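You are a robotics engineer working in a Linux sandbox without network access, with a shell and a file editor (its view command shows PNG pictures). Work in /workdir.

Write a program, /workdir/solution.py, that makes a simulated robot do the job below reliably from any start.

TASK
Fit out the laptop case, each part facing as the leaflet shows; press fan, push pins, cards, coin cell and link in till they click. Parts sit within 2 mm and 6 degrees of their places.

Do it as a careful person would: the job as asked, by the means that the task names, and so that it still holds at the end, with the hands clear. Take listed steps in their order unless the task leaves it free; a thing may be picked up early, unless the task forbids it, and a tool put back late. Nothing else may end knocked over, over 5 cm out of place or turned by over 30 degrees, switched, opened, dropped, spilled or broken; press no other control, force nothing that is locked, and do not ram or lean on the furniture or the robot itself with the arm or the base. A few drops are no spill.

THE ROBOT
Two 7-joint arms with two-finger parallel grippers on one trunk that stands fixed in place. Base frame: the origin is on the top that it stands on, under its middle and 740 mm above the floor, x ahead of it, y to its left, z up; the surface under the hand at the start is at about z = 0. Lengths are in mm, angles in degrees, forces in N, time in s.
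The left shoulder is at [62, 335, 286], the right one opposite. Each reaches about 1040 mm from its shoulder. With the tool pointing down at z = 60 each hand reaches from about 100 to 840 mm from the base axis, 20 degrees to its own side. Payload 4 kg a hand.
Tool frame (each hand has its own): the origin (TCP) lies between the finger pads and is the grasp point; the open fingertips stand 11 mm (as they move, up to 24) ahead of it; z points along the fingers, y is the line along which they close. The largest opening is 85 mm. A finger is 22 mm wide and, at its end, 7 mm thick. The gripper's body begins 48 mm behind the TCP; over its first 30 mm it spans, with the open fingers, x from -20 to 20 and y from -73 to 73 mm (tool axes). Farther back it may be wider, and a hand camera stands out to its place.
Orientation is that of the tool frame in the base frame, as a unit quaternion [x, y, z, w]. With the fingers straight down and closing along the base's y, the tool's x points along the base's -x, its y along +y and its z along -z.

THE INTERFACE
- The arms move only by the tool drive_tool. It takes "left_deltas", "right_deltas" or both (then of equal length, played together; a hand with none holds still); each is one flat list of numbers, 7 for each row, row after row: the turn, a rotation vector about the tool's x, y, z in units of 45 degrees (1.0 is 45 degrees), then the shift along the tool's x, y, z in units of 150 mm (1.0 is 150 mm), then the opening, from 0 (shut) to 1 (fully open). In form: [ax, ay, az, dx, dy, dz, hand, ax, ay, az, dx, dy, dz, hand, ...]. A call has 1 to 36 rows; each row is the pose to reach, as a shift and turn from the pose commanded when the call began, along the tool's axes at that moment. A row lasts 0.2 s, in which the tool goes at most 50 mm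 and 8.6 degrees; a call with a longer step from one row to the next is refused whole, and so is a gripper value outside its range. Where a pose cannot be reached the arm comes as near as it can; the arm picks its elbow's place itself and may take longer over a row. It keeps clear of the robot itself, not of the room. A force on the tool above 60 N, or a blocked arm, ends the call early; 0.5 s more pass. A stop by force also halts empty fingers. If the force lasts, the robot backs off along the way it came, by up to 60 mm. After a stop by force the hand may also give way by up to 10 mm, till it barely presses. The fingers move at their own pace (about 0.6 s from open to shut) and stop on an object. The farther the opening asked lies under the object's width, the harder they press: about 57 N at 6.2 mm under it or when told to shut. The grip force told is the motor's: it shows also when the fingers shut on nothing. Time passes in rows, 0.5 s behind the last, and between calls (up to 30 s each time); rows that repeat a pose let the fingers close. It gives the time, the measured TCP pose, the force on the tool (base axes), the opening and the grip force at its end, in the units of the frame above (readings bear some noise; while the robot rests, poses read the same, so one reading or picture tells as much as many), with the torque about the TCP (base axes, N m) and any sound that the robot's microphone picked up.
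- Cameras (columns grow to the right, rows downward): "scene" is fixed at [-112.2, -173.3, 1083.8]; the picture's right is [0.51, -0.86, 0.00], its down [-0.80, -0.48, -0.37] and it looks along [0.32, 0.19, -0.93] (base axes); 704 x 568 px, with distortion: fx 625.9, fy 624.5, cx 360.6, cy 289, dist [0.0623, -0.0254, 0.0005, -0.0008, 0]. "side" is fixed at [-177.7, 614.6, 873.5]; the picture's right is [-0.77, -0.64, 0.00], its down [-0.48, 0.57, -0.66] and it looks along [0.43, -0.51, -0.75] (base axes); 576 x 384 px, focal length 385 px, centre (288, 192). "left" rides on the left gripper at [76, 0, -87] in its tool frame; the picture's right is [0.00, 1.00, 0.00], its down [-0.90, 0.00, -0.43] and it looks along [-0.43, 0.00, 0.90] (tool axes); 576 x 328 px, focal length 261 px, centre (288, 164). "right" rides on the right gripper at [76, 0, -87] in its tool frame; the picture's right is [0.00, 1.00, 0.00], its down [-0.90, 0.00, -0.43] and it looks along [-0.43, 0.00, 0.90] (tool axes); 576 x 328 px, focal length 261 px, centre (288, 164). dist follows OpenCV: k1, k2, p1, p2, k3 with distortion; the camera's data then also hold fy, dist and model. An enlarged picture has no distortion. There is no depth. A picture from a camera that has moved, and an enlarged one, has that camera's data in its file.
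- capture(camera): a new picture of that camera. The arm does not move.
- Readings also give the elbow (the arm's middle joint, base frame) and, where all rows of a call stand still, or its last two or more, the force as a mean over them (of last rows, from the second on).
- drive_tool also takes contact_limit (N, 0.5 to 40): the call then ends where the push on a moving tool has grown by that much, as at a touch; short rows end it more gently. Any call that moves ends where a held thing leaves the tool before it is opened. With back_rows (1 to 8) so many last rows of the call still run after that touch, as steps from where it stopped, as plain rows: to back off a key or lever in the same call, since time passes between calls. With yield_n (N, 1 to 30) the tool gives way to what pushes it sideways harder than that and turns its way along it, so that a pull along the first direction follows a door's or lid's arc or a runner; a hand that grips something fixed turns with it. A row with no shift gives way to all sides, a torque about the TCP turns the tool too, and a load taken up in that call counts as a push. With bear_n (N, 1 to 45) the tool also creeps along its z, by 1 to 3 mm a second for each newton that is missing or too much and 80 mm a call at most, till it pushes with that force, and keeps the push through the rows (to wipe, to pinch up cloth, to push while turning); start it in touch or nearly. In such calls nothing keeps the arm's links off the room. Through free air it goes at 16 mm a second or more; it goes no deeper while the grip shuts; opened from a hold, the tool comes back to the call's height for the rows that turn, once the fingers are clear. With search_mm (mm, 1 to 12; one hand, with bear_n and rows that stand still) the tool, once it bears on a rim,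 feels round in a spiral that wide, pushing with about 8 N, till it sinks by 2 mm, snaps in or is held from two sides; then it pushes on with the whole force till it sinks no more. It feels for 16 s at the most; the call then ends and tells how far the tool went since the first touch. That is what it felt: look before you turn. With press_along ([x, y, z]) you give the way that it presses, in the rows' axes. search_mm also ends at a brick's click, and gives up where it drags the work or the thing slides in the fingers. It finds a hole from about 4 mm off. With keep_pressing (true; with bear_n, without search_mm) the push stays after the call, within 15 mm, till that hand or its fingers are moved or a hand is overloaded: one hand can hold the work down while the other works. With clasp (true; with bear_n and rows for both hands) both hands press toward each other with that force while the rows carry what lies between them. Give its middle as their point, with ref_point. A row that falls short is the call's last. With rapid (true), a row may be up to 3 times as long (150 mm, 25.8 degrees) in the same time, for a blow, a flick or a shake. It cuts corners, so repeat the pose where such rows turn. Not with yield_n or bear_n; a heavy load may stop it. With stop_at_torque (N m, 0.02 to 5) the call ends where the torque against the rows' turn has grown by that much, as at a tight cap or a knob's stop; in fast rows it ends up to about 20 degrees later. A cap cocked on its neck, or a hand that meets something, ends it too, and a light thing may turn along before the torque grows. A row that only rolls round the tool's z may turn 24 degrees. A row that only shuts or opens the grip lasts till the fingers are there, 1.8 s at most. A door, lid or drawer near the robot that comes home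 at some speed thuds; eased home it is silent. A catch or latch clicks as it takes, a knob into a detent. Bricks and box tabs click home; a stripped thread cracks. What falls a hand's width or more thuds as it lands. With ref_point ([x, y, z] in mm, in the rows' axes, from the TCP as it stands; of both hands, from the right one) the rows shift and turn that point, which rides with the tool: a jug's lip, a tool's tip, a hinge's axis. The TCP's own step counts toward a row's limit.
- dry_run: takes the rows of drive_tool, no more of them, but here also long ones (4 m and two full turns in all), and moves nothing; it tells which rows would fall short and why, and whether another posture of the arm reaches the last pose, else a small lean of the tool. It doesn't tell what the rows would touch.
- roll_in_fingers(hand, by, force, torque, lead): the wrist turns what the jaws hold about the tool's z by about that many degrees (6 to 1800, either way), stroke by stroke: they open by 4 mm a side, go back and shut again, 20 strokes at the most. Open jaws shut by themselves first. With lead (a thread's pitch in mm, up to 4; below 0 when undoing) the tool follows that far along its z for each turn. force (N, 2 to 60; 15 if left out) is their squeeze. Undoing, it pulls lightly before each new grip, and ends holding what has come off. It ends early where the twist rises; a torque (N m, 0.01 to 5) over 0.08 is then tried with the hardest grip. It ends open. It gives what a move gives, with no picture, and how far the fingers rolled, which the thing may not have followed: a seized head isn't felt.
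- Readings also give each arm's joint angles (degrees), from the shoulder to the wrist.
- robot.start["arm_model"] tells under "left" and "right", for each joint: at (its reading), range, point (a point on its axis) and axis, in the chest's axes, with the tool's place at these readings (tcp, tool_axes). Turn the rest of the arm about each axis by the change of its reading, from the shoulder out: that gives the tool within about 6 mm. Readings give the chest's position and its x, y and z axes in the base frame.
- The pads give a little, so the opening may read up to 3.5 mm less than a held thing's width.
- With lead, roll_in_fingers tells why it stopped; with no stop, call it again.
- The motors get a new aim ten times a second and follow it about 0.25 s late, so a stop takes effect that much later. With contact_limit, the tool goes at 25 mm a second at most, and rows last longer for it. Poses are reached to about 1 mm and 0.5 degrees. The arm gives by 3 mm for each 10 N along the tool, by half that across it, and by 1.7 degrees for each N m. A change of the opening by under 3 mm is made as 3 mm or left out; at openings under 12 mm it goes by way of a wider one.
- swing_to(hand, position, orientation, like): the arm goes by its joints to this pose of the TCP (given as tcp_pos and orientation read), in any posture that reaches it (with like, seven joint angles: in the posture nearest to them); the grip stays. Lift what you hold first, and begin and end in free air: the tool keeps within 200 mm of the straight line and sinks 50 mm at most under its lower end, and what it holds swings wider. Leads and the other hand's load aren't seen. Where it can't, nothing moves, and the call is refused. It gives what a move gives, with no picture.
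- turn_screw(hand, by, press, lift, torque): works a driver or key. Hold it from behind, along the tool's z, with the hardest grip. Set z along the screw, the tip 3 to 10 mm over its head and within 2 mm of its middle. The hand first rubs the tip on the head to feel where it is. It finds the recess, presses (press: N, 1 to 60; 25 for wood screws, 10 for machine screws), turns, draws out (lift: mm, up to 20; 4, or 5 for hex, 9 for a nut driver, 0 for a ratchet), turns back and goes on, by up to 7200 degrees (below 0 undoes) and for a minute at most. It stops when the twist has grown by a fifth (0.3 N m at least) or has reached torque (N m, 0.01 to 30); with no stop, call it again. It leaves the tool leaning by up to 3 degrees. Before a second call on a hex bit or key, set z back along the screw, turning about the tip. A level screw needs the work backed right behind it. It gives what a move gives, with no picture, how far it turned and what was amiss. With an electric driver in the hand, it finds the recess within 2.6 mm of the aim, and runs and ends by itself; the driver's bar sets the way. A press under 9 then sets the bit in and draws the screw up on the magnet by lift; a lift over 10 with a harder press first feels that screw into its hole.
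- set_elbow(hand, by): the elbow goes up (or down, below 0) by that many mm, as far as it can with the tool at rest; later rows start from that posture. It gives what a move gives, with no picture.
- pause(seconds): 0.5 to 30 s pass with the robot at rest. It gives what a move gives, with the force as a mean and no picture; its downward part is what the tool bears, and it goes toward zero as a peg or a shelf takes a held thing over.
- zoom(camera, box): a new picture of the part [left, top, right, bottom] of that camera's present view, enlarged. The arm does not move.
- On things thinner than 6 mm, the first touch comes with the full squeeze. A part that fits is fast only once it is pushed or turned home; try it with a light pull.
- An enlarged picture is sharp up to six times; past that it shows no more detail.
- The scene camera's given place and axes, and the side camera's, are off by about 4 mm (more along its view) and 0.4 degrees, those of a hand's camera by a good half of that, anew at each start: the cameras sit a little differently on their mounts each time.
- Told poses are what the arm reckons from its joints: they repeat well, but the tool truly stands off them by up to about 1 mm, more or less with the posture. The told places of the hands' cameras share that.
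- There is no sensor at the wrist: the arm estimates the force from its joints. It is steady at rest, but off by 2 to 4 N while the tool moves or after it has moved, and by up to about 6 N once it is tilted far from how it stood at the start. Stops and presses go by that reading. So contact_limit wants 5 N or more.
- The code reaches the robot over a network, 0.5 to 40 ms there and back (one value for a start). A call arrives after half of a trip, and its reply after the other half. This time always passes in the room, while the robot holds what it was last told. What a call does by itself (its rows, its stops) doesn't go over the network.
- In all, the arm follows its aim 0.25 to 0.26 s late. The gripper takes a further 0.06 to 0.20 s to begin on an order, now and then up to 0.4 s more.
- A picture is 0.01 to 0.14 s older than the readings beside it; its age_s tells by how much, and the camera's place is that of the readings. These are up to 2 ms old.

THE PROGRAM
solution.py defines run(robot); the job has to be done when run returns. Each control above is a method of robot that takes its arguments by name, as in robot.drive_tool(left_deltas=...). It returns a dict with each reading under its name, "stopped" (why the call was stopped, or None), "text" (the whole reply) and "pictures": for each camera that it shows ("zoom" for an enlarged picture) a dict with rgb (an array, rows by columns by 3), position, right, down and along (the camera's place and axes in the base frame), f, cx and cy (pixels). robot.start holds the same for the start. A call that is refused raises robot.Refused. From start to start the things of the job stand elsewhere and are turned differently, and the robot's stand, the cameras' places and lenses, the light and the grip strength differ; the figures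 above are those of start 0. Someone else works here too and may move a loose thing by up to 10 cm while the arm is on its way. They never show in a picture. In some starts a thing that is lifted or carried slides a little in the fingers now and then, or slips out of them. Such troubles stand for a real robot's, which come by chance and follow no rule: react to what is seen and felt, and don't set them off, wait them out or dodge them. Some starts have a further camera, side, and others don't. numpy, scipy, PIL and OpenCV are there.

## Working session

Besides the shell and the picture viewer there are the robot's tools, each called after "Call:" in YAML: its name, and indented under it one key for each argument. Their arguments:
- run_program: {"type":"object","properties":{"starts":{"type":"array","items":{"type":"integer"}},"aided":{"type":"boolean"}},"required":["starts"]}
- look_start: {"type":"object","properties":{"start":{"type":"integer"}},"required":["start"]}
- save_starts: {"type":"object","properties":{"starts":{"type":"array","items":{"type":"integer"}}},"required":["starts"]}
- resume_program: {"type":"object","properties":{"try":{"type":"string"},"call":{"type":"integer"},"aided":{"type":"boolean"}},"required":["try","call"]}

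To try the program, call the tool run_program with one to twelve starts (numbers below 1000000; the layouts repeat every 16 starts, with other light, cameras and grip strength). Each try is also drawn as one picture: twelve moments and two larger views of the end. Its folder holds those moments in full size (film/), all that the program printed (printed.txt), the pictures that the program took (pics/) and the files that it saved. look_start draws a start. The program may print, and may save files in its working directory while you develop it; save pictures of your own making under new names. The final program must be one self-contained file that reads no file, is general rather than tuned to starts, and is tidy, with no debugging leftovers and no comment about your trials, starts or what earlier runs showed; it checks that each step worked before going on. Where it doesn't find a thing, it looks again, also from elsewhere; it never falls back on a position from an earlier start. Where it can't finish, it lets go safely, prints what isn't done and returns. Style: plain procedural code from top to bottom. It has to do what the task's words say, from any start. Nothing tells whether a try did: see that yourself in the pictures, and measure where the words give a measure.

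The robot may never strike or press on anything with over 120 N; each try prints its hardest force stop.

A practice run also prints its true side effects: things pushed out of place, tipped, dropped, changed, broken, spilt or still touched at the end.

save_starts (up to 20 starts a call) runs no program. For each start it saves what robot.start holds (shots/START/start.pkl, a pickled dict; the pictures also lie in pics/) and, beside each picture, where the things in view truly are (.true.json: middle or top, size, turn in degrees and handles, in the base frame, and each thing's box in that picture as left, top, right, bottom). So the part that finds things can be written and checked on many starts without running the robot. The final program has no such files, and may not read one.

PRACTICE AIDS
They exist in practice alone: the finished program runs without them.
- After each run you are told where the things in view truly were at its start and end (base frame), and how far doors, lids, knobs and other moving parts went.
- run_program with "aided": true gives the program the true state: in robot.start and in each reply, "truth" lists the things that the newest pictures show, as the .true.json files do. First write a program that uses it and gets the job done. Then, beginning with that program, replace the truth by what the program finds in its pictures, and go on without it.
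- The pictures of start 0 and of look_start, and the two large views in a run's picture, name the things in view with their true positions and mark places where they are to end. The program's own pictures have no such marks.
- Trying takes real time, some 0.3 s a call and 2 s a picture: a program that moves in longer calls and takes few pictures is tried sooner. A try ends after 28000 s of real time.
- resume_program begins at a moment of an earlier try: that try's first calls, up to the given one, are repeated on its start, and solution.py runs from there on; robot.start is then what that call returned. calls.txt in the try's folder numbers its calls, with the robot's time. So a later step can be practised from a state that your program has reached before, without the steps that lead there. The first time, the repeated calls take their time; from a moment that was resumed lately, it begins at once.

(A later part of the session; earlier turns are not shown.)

```bash
cd /workdir; cat dev/lib.py; echo ------; cat dev/tail.py; echo -----; cat dev/r1.py; echo -----; cat dev/r2.py; echo ----; cat dev/st.sh dev/q.sh dev/v30.py dev/v31.py; ls runs
```

```text
import glob, json, pickle, time, sys
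sys.path.insert(0,'/workdir/dev')
exec(''.join(open(f).read() for f in sorted(glob.glob('/workdir/src/*.py'))))
from util import show, sheet
np.set_printoptions(precision=2,suppress=True,linewidth=170)
class Fake:
    class Refused(Exception): pass
    def __init__(s,k): s.start=pickle.load(open(f'/workdir/shots/{k}/start.pkl','rb')) if isinstance(k,int) else k
def truth(k):
    out={}
    for f in glob.glob(f'/workdir/shots/{k}/pics/*.true.json'):
        for t in json.load(open(f))['things']: out[(t['name'],tuple(t['centre']))]=t
    return list(out.values())
def draw(view,items,scale=1,gain=1.0):
    im=cv2.resize(np.clip(view['rgb']*gain,0,255).astype(np.uint8),None,fx=scale,fy=scale,interpolation=cv2.INTER_CUBIC)
    for shape,T in items:
        p,a=seen_points(shape,T,view,2500)
        if len(p)==0: continue
        P=apply(T,p); n,off,w=find_edges(view,P,a@T[:3,:3].T,1.5)
        for (u,v),f,ww in zip((project(view,P)+.5)*scale-.5,off,w):
            im[int(round(v)),int(round(u))]=(0,255,0) if abs(f)<1 and ww>.25 else (255,0,255)
    return im
exec(open('/workdir/dev/cases.py').read())
def fake_act(name,**a):
    now=dict(S['now'],stopped=None,text='')
    def put(h,T,q):
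        now[h+'_tcp_pos']=T[:3,3].tolist(); now[h+'_orientation']=Rotation.from_matrix(T[:3,:3]).as_quat().tolist(); now[h+'_joint angles']=list(q)
    if name=='swing_to':
        put(a['hand'],frame(Rotation.from_quat(a['orientation']).as_matrix(),a['position']),a['like']); now['clock']+=1
    if name=='drive_tool':
        h='left' if 'left_deltas' in a else 'right'; r=np.array(a[h+'_deltas'][-7:]); T=tool(h)@nudge(np.r_[r[3:6]*150,r[:3]*45]); q=posture(h,T)
        put(h,T,joints(h) if q is None else q); now[h+'_opening']=r[6]*85
    if name=='zoom': now['pictures']={'zoom':dict(rgb=np.zeros((328,576,3)),right=[1,0,0],down=[0,1,0],along=[0,0,1],position=[0,0,0],f=1,cx=0,cy=0)}
    S['now']=now; return now
def logged(run):
    log,start=pickle.load(open(f'/workdir/runs/{run}/log.pkl','rb')); wake(Fake(start)); return log
def view_of(l):
    S['now']=l['now']; return make_view(l['hand'],l['pic'])
NAMES={'blue touchpad board':'touchpad','long battery pack':'battery','laptop speaker':'speaker','lid hinge':'hinge','copper heat sink':'sink','green port board':'port','cooling fan':'fan','push pin':'pin','green memory module':'memory','red storage card':'storage','coin cell':'coin','radio card':'radio','orange link connector':'link'}
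def true_pose(t):
    n=NAMES[t['name']]; P=SHAPES[n]['points']; mid=(P.min(0)+P.max(0))/2
    R=rz(t['yaw'])
    if n=='pin': R=R@ry(t['tilt']-90)
    T=shift(*t['centre'])@R@shift(*-mid)
    if n not in('pin','sink'): T[2,3]=13
    return n,T
def layout(k):
    out=[]
    for kk in range(k%16,48,16):
        for t in (truth(kk) if os.path.isdir(f'/workdir/shots/{kk}') else []):
            if t['name'] not in NAMES: continue
            n,T=true_pose(t)
            if not any(m==n and norm(T[:2,3]-U[:2,3])<5 for m,U in out): out.append((n,T))
    return out
import os
def records(run,tag=None):
    out=[]
    for r in pickle.load(open(f'/workdir/runs/{run}/log.pkl','rb')):
        if tag and r['tag'] not in tag: continue
        for v in r['views']:
            v['rgb']=np.float32(v['rgb'] if v['rgb'].ndim==3 else cv2.imdecode(v['rgb'],1)); v.setdefault('changed',np.ones(v['rgb'].shape[:2],np.float32))
            v['blockers']=[(SHAPES[n] if n!='fingers' else model(finger_solids(v.get('width',v['opening']))),T) for n,T in v['blockers']]
        out.append(r)
    return out
def unpack(x):
    if isinstance(x, str) and x.startswith('@'): return SHAPES[x[1:]]
    if isinstance(x, dict): return {k: (np.float32(v) if k == 'rgb' else unpack(v)) for k, v in x.items()}
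    if isinstance(x, (list, tuple)): return type(x)(unpack(v) for v in x)
    return x
def load_state(p):
    S.clear(); S.update(unpack(pickle.load(open(f'/workdir/runs/{p}.pkl','rb'))[1])); S['robot']=Fake(0)
------


import pickle, traceback, time
np.set_printoptions(precision=2, suppress=True, linewidth=200)
LOG = []
def say(*a):
    print(f"[{S['now'].get('clock',0):.0f}]", *[np.round(x, 2) if isinstance(x, (float, np.floating, np.ndarray)) else x for x in a], file=open('log.txt', 'a'))
def pose6(T): return np.r_[T[:3, 3], rotvec(T[:3, :3])]
def wrap(name, after):
    f = globals()[name]
    def g(*a, **k):
        try: r = f(*a, **k)
        except Failed as e:
            name in ('pick','choose') or say(name, 'FAILED', e); raise
        after(r, *a, **k); return r
    globals()[name] = g
NP = [0]
def overlay(tag, view, items):
    im = np.clip(view['rgb'], 0, 255).astype(np.uint8).copy()
    for shape, T in items:
        p, a = seen_points(shape, T, view, 2500)
        if len(p) == 0: continue
        P = apply(T, p); n, off, w = find_edges(view, P, a @ T[:3, :3].T, 1.5)
        for (u, v), f, ww in zip(project(view, P), off, w):
            im[int(round(v)), int(round(u))] = (0, 255, 0) if abs(f) < 1.2 and ww > .25 else (255, 0, 255)
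    NP[0] += 1; cv2.putText(im, f'{NP[0]} {tag}', (4, 16), 0, .5, (255, 255, 0), 1)
    cv2.imwrite(f'o{NP[0]:03d}_{tag}.png', im[..., ::-1])
def slim(v): return dict({k: x for k, x in v.items() if k not in ('rgb', 'blockers', 'changed')}, rgb=cv2.imencode('.jpg', np.uint8(np.clip(v['rgb'] + .5, 0, 255)), [cv2.IMWRITE_JPEG_QUALITY, 98, cv2.IMWRITE_JPEG_SAMPLING_FACTOR, cv2.IMWRITE_JPEG_SAMPLING_FACTOR_444])[1],
                         blockers=[(next((n for n in SHAPES if SHAPES[n] is s), 'fingers'), T) for s, T in v['blockers']], opening=opening(v['hand']))
def keep(tag, views, **k): LOG.append(dict(tag=tag, views=[slim(v) for v in views], n=NP[0], white=dict(S['white']), **k))
def _locate(r, thing, views):
    name, T, seen = thing['name'], thing['T'], dict(T=thing['eye'])
    for v in views: overlay('loc_' + name, v, [(SHAPES[name], r[1])])
    say('locate', NP[0], name, r[0], r[1][:3,3].round(1), 'yaw', round(heading(r[1][:,0])), 'lean', round(lean(r[1]),1), 'moved', round(norm((T-r[1])[:2,3])), true_of(name, r[1][:3,3]))
    keep('locate', views, name=name, T=T, r=r, seen=seen['T'], fallen=thing['fallen'], things=[dict(t, views=()) for t in S['things']], case=S['case'], placed=dict(S['placed']))
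wrap('locate', _locate)
def _inhand(r, name, G, view):
    T = view['tool'] @ inv(r); view=dict(view,blockers=view['blockers'][:1])
    overlay('hand_' + name, view, [(SHAPES[name], T)]); say('inhand', NP[0], name, gap(view['tool'] @ inv(G), T), fit(SHAPES[name], T, [view], [1e-3] * 6, .3)[1])
    keep('inhand', [view], name=name, G=G, r=r)
wrap('in_hand', _inhand)
def _case(r, views):
    say('case', gap(S['case'], r), fit(SHAPES['case'], r, views, [1e-3] * 6, .3)[1]); overlay('case', views[-1], [(SHAPES['case'], r), views[-1]['blockers'][-1]])
    keep('case', views, r=r, case=S['case'])
wrap('case_in', _case)
wrap('lower', lambda r, hand, T: say('lower short', r, 'lat', (tool(hand) - T)[:2, 3], 'F', S['now'][hand + '_contact_force'], bool(S['now']['stopped'])))
wrap('choose', lambda r, k: say('PLAN', r[1]['hand'], 'tilt', round(180 - lean(r[0]['T'] @ r[1]['grip'])), 'cost', r[1]['cost'], r[1]['kind'], 'rise', r[1]['rise'], 'spread', r[1]['spread'], ('stage', r[1]['rest'][:2,3].round(), round(r[1]['left'])) if 'rest' in r[1] else '') if r[1] else say('PLAN seated'))
wrap('pick', lambda r, thing, plan: say('picked', opening(plan['hand']), S['now'][plan['hand'] + '_gripper_force']))
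LAST=[None]
wrap('two_views', lambda r,*a: LAST.__setitem__(0,r))
def _check(r,k,*a):
    T=r[0]@(home(k) if r[1] is None else r[1])
    for v in LAST[0]: overlay('chk', v, [(SHAPES[STEPS[k][0]], T)])
    say('CHECK', NP[0], None if r[1] is None else np.array(offsets(k,r[1])), fit(SHAPES[STEPS[k][0]], T, LAST[0], [1e-3] * 6, .3)[1], true_of(STEPS[k][0], T[:3,3])); keep('check',LAST[0],k=k,r=r)
wrap('check',_check)
wrap('survey', lambda r,*a: keep('survey',r,case=S['case'],leaflet=S['leaflet'],bench=S['bench']))
def _changes(r,old,new):
    im=np.clip(new['rgb'],0,255).astype(np.uint8).copy(); e=cv2.morphologyEx(np.uint8(r),cv2.MORPH_GRADIENT,np.ones((2,2)))>0; im[e]=(255,0,255)
    NP[0]+=1; cv2.imwrite(f'o{NP[0]:03d}_chg.png', im[..., ::-1]); say('changes',NP[0],f'{r.mean():.3f}'); keep('chg',[old,new],case=S['case'],leaflet=S['leaflet'],bench=S['bench'],placed=dict(S['placed']))
wrap('changes',_changes)
wrap('ease_in',lambda r,hand,T: say('EASE short',r,(tool(hand)-T)[:2,3],force(hand)))
PR=[None]
def _drive(r,hand,poses,grip=None,**o):
    if PR[0] is not None and force(hand)[2]>5: PR[0].append(f"{force(hand).round().astype(int)}@{(tool(hand)[:3,3]-PR[1][:3,3]).round(1)}"+('SNAP' if 'snap' in S['now']['text'] else ''))
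wrap('drive',_drive)
_press=press
def press(name,hand,T,most):
    PR[:]=[[],T]; _press(name,hand,T,most); say('press',hand,S['clicked'],*(PR[0] if len(PR[0])<5 else PR[0][:1]+PR[0][-3:])); PR[0]=None
_swing=swing
def swing(hand,T,q):
    try: _swing(hand,T,q)
    except Refusal: say('refused',hand,joints(hand),'->',q.round(),tool(hand)[:3,3].round(),T[:3,3].round(),'other',joints(OTHER[hand])); raise

wrap('glide', lambda r, hand, q: say('GLIDE', hand, r, joints(hand), q))
wrap('calibrate', lambda r, hand: say('fix', hand, pose6(S['fix'][hand])))
wrap('seek', lambda r, name, *a: say('seek', name, *[f"{t['score']:.2f}({t['T'][0,3]:.0f},{t['T'][1,3]:.0f},{t['T'][2,3]:.0f})" for t in S['things'] if t['name'] == name]))
def _act(r, name, **a):
    extra = [l for l in r['text'].split('\n') if not l.startswith(('clock', 'left', 'right', 'chest', 'stops so', 'head pan')) and l.strip()]
    extra = [l for l in extra if not l.startswith('truth')]
    if name != 'zoom' and (extra and not a.get('contact_limit') or 'heard' in r['text']):
        h = a.get('hand', 'left' if 'left_deltas' in a else 'right')
        say(name, a.get('bear_n', ''), tool(h)[:3, 3], r[h + '_contact_force'], ' | '.join(extra)[:300])
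wrap('act', _act)
def finish():
    pickle.dump(LOG, open('log.pkl', 'wb'))

TNAMES={'blue touchpad board':'touchpad','long battery pack':'battery','laptop speaker':'speaker','lid hinge':'hinge','copper heat sink':'sink','green port board':'port','cooling fan':'fan','push pin':'pin','green memory module':'memory','red storage card':'storage','coin cell':'coin','radio card':'radio','orange link connector':'link'}
def true_of(name, p):
    tr = S['now'].get('truth') or []
    tr = tr.get('things', []) if isinstance(tr, dict) else tr
    c = [t for t in tr if TNAMES.get(t['name']) == name and 'centre' in t]
    if not c: return ''
    t = min(c, key=lambda t: norm(np.array(t['centre']) - p))
    return 'TRUE(%d,%d,%d yaw %d tilt %d z%s)' % (*t['centre'], t['yaw'], t['tilt'], [int(v) for v in t['foot_top_z']])
CALLS = [0]
def _count(r, name, **a):
    CALLS[0] += 1
    if r['clock'] > BUDGET: raise RuntimeError('out of time')
wrap('act', _count)
def pack(x):
    if isinstance(x, dict):
        for n in SHAPES:
            if x is SHAPES[n]: return '@' + n
        return {k: (np.uint8(np.clip(v + .5, 0, 255)) if k == 'rgb' else pack(v)) for k, v in x.items()}
    if isinstance(x, (list, tuple)): return type(x)(pack(v) for v in x)
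    return x
def unpack(x):
    if isinstance(x, str) and x.startswith('@'): return SHAPES[x[1:]]
    if isinstance(x, dict): return {k: (np.float32(v) if k == 'rgb' else unpack(v)) for k, v in x.items()}
    if isinstance(x, (list, tuple)): return type(x)(unpack(v) for v in x)
    return x
def dump(tag):
    now = {k: v for k, v in S['now'].items() if k != 'pictures'}
    pickle.dump((CALLS[0], pack({k: v for k, v in dict(S, now=now).items() if k != 'robot'})), open(f'state_{tag}.pkl', 'wb'))
    say('STATE', tag, 'call', CALLS[0])
def restore(robot, path):
    CALLS[0], state = pickle.load(open(path, 'rb'))
    S.clear(); S.update(unpack(state), robot=robot); S['now'] = {**S['now'], **robot.start}
    for t in S['things']: t.setdefault('looks', []); t.setdefault('fallen', True)
-----
_do_step, _set_in, _run, _set_up = do_step, set_in, run, set_up
DROPPED = set()
DROPAT = {}
def set_in(k, seat):
    if DROPAT.get(k):
        x, y, yaw = DROPAT[k].pop(0); load = S['load']; hand = load['hand']
        T = S['case'] @ shift(x, y, 33 - SHAPES[load['name']]['points'][:, 2].min()) @ rz(yaw) @ load['grip']
        travel(hand, T, load_of(load['name'], load['grip'])); set_fingers(hand, load['width'] + 10)
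        say('DROP at', x, y, yaw); raise Failed('practice drop')
    if k in DROPS and k not in DROPPED:
        DROPPED.add(k); load = S['load']; hand = load['hand']; rng = np.random.default_rng(k + SEED + int(abs(S['case'][0, 3]) * 1000))
        B = S['case'] @ seat @ load['grip']
        for _ in range(30):
            f = rng.uniform(0.1, 1.0); way = (tool(hand) - B)[:3, 3] * (1, 1, 0); L = load_of(load['name'], load['grip'])
            T = raised(lifted(hand, shift(*f * way) @ (B if rng.random() < .5 else frame(tool(hand)[:3, :3], B[:3, 3])), L), rng.uniform(0, 12)); v = -unit(way) * rng.uniform(0, 28)
            if workable(hand, T, load['width'], L) and workable(hand, shift(*3 * v) @ T, load['width'], L): break
        travel(hand, T, L); A = aim(hand); g0, g1 = S['grip'][hand], min((load['width'] + 10) / 85, 1)
        rows = [float(x) for j in (1, 2, 3, 3) for d in [gap(A, shift(*j * v) @ A)] for x in (0, 0, 0, *d[:3] / 150, g1)]
        act('drive_tool', **{hand + '_deltas': rows}); S['grip'][hand] = g1; note_aim(hand, shift(*3 * v) @ A); set_fingers(hand, load['width'] + 10)
        say('DROP at', (inv(S['case']) @ T @ inv(load['grip']))[:3, 3].round()); raise Failed('practice drop')
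    return _set_in(k, seat)
def do_step(k, seated=False):
    if k not in ONLY: return True
    if RESUME and k in S['placed'] and not seated: return True
    say('======', k, STEPS[k][0]); dump(f'{k}b' if seated else k); r = _do_step(k, seated)
    if not r: say('GAVE UP', k); tried(lambda: put_away(k), 2)
    return True
def tried(action, times):
    for _ in range(min(times, TRIES)):
        try: action(); return True
        except Failed as e: say('failed:', e)
    return False
def set_up():
    if not RESUME: _set_up(); say('case', pose6(S['case']), 'leaflet', gap(S['case'], S['leaflet']))
_wake = wake
def wake(robot):
    restore(robot, '/workdir/runs/' + RESUME + '.pkl') if RESUME else _wake(robot)
_sf=set_fingers
def set_fingers(hand,width):
    o=opening(hand); _sf(hand,width); S['lastgrip']=(round(width,1),opening(hand),S['now'][hand+'_gripper_force'],force(hand).round(1).tolist()) if width<o else S.get('lastgrip')
_pick=pick
def pick(thing,plan):
    try: _pick(thing,plan)
    except Failed as e: say('pick failed grip',plan['width'],S.get('lastgrip')); raise
WEAK, MISS = {}, {}
_line_up, _push = line_up, push
def line_up(k, seat):
    goal = _line_up(k, seat)
    if k in MISS:
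        d = MISS.pop(k); say('DROP misplace', d); goal = shift(*S['case'][:3, :3] @ d) @ goal
        move(S['load']['hand'], hovering(goal), step=8); lower(S['load']['hand'], goal); let_go(LET_GO); raise Skip()
    return goal
class Skip(Exception): pass
_set_in2 = set_in
def set_in(k, seat):
    S['k'] = k
    try: _set_in2(k, seat)
    except Skip: pass
def push(hand, most):
    if WEAK.get(S.get('k')): WEAK[S['k']] -= 1; say('DROP weak press'); return
    _push(hand, most)
wrap('contest', lambda r, name, s, T, V: norm(gap(T, r[1])) > 2 and say('RIVAL', name, s, '->', r[0], gap(T, r[1]).round(1)))
wrap('to_hole', lambda r,*a: say('hole', r[:2]))
wrap('possible', lambda r,*a: r or say('failed impossible'))
wrap('astray', lambda r: say('astray', r))
def run(robot):
    try: _run(robot)
    except Exception: say(traceback.format_exc()); print(traceback.format_exc()[-500:])
    finish()
-----
FLIP = {}
_plan_for = plan_for
def plan_for(k, thing):
    S['kk'] = k
    if k not in FLIP: return _plan_for(k, thing)
    name = thing['name']; R = FLIP[k]; rest0 = raised(R, -lowest(name, R)); cands = []
    for way in free_grips(name, thing['T']):
        left = min((l for l, _ in put_poses(name, rest0, way['grip'], way['width'])), default=180)
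        cands.append(dict(way, cost=way['cost'] + 2 * toppling(left), left=left))
    ups = list(islice((l for w in ranked(cands) for l in lifts(thing, w)), 6))
    for spot, lift, yaw in product(free_spots(size_of(name) / 2 + 50, thing['T'][:3, 3])[:40], ups, range(0, 360, 45)):
        rest = shift(*spot) @ rz(yaw) @ rest0
        for left, T in islice(put_poses(name, rest, lift['grip'], lift['width']), 1):
            if left < 80 and workable(lift['hand'], T, lift['width'], load_of(name, lift['grip']), 15): return dict(lift, rest=rest, left=left)
    say('DROP cannot flip'); FLIP.pop(k); return _plan_for(k, thing)
_lay = lay_down
def lay_down(plan):
    _lay(plan)
    if S['kk'] in FLIP:
        FLIP.pop(S['kk']); thing = S['things'][-1]; forget(thing); say('DROP flipped'); search(thing['name'], plan['rest'][:3, 3]); raise Failed('practice flip')
_fail = [0]
_choose = choose
def choose(k):
    t = S['now']['clock']
    if S.setdefault('t0', {}).setdefault(k, t) < t - STEPTIME: raise Failed('step time is up')
    return _choose(k)
_survey = survey
def survey(jitter=0.0):
    if jitter and S['t0'][S['kk']] < S['now']['clock'] - STEPTIME: raise Failed('step time is up')
    return _survey(jitter)
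STEPTIME = 450
----
# st.sh RUN step [maxlines]
bash /workdir/dev/pl.sh $1 175 | sed 's/np.float64//g; s/np.False_/F/; s/np.True_/T/; s/array//; s/rise 0.0 spread 8.0//' | awk -v k=$2 '/======/{p=($3==k)} p' | grep -v "RIVAL\|refused\|changes" | head -${3:-40}
#!/bin/bash
# short log: only what is unusual
for d in /workdir/runs/$1*; do n=$(basename $d); echo "== $n $(tail -1 $d/log.txt | cut -c1-60)"
python3 - $d/log.txt <<'P'
import re,sys
step=''
for l in open(sys.argv[1]):
    l=re.sub(r' +',' ',re.sub(r'stops so far: \d+, the hardest at \d+ N','',l.strip())).replace('[ ','[')
    if '======' in l: step=l; continue
    show=any(w in l for w in ('failed','GAVE','Error','File','EASE','changes','DROP','RIVAL','stage','seated','thud','force')) and 'act FAILED' not in l
    m=re.search(r'lower short (\S+)',l); show|=bool(m) and float(m[1])>1.8
    m=re.search(r'locate \d+ \w+ (\S+)',l); show|=bool(m) and float(m[1])<0.62
    m=re.search(r'CHECK \d+ (None|\[(\S+) (\S+) (\S+?) ?\])',l); show|=bool(m) and (m[1]=='None' or float(m[2])>1.2 or float(m[3])>2.6 or float(m[4])>3.3)
    show|=' press ' in l and 'True' not in l or 'astray' in l and '[]' not in l
    m=re.search(r'rise (\S+)',l); show|=bool(m) and float(m[1])>1
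    if show:
        if step: print(step); step=''
        print('  ',l[:170])
P
done
exec(open('/workdir/dev/lib.py').read())
wake(Fake(0))
def thing_of(r, fallen=True): return dict(name=r['name'],T=r['T'],eye=r['seen'],fallen=fallen,looks=[],views=r['views'],score=1)
ims=[]
for spec in sys.argv[1:]:
  run,ns=spec.split(':'); ns=[int(n) for n in ns.split(',')]
  for r in records(run,['locate']):
    if r['n'] not in ns: continue
    S['white']=r['white']; V=r['views']; name=r['name']; s0,T=r['r']; t0=time.time()
    s,U=locate(thing_of(r),V)
    print(run,r['n'],name,f'{s0:.2f} -> {s:.2f}',U[:3,3],'yaw',round(heading(U[:,0])),'lean',round(lean(U)),f'{time.time()-t0:.1f}s',flush=True)
    ims+= [draw(v,[(SHAPES[name],U)]) for v in V]
rows=[np.hstack(ims[i:i+4]+[np.zeros_like(ims[0])]*(4-len(ims[i:i+4]))) for i in range(0,len(ims),4)]
cv2.imwrite('/tmp/a.png',cv2.resize(np.vstack(rows),None,fx=.8,fy=.8,interpolation=cv2.INTER_AREA)[...,::-1])
exec(open('/workdir/dev/lib.py').read())
def desc(p): return None if p is None else {k:(np.round(v,1) if isinstance(v,(float,np.floating)) else v) for k,v in p.items() if k in('hand','cost','kind','rise','spread','left','width','spare','true')}
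for spec in sys.argv[1:]:
    run,k,n=spec.split(':'); k=int(k)
    r=[r for r in records(run,['locate']) if r['n']==int(n)][0]
    load_state(f'{run}/state_{k}'); S['things']=[dict(t,fallen=True) for t in S['things'] if t['name']!=r['name']]; S['missed']=[]; S['barred']=[]
    th=dict(name=r['name'],T=r['T'],eye=r['seen'],fallen=True,looks=[],views=r['views'],score=1,case=S['case'])
    s,T=locate(th,r['views']); th['T']=tidied(r['name'],T); print(spec,s,possible(r['name'],T,s),T[:3,3],round(lean(T)))
    t0=time.time(); G=list(free_grips(r['name'],th['T'])); print(' free',len(G),round(time.time()-t0,1))
    for i in range(3):
        t0=time.time(); p=plan_for(k,th); print('  ',desc(p),p and round(180-lean(th['T']@p['grip'])),p and p.get('rest',np.eye(4))[:2,3],round(time.time()-t0,1),flush=True)
        if p: S['missed'].append(p['kind'])
        else: break
002_start0
003_start0
005_start0
006_start0
006_start1
006_start5
007_start0
008_start0
008_start5
009_start4
009_start5
010_start0
010_start10
010_start2
010_start3
010_start4
010_start5
011_start3
012_start3
013_start13
014_start13
015_start3
016_start3
017_start0
017_start10
018_start10
019_start0
019_start10
019_start4
020_start0
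021_start17
021_start18
021_start19
021_start21
021_start22
021_start23
022_start18
023_start18
024_start23
025_start23
026_start18
027_start11
027_start12
027_start14
027_start15
027_start8
027_start9
028_start11
029_start15
030_start28
030_start33
030_start35
030_start38
030_start39
030_start45
031_start28
032_start28
033_start28
034_start26
034_start32
034_start34
034_start36
034_start37
034_start44
034_start51
034_start54
035_start103
035_start104
035_start105
035_start107
035_start113
036_start104
037_start104
038_start120
038_start61
039_start200
039_start201
039_start202
039_start203
039_start204
040_start16
040_start202
040_start203
040_start29
040_start6
040_start7
041_start200
041_start6
042_start12
042_start202
042_start203
042_start7
042_start8
042_start9
043_start211
043_start212
043_start213
043_start218
043_start219
043_start222
```

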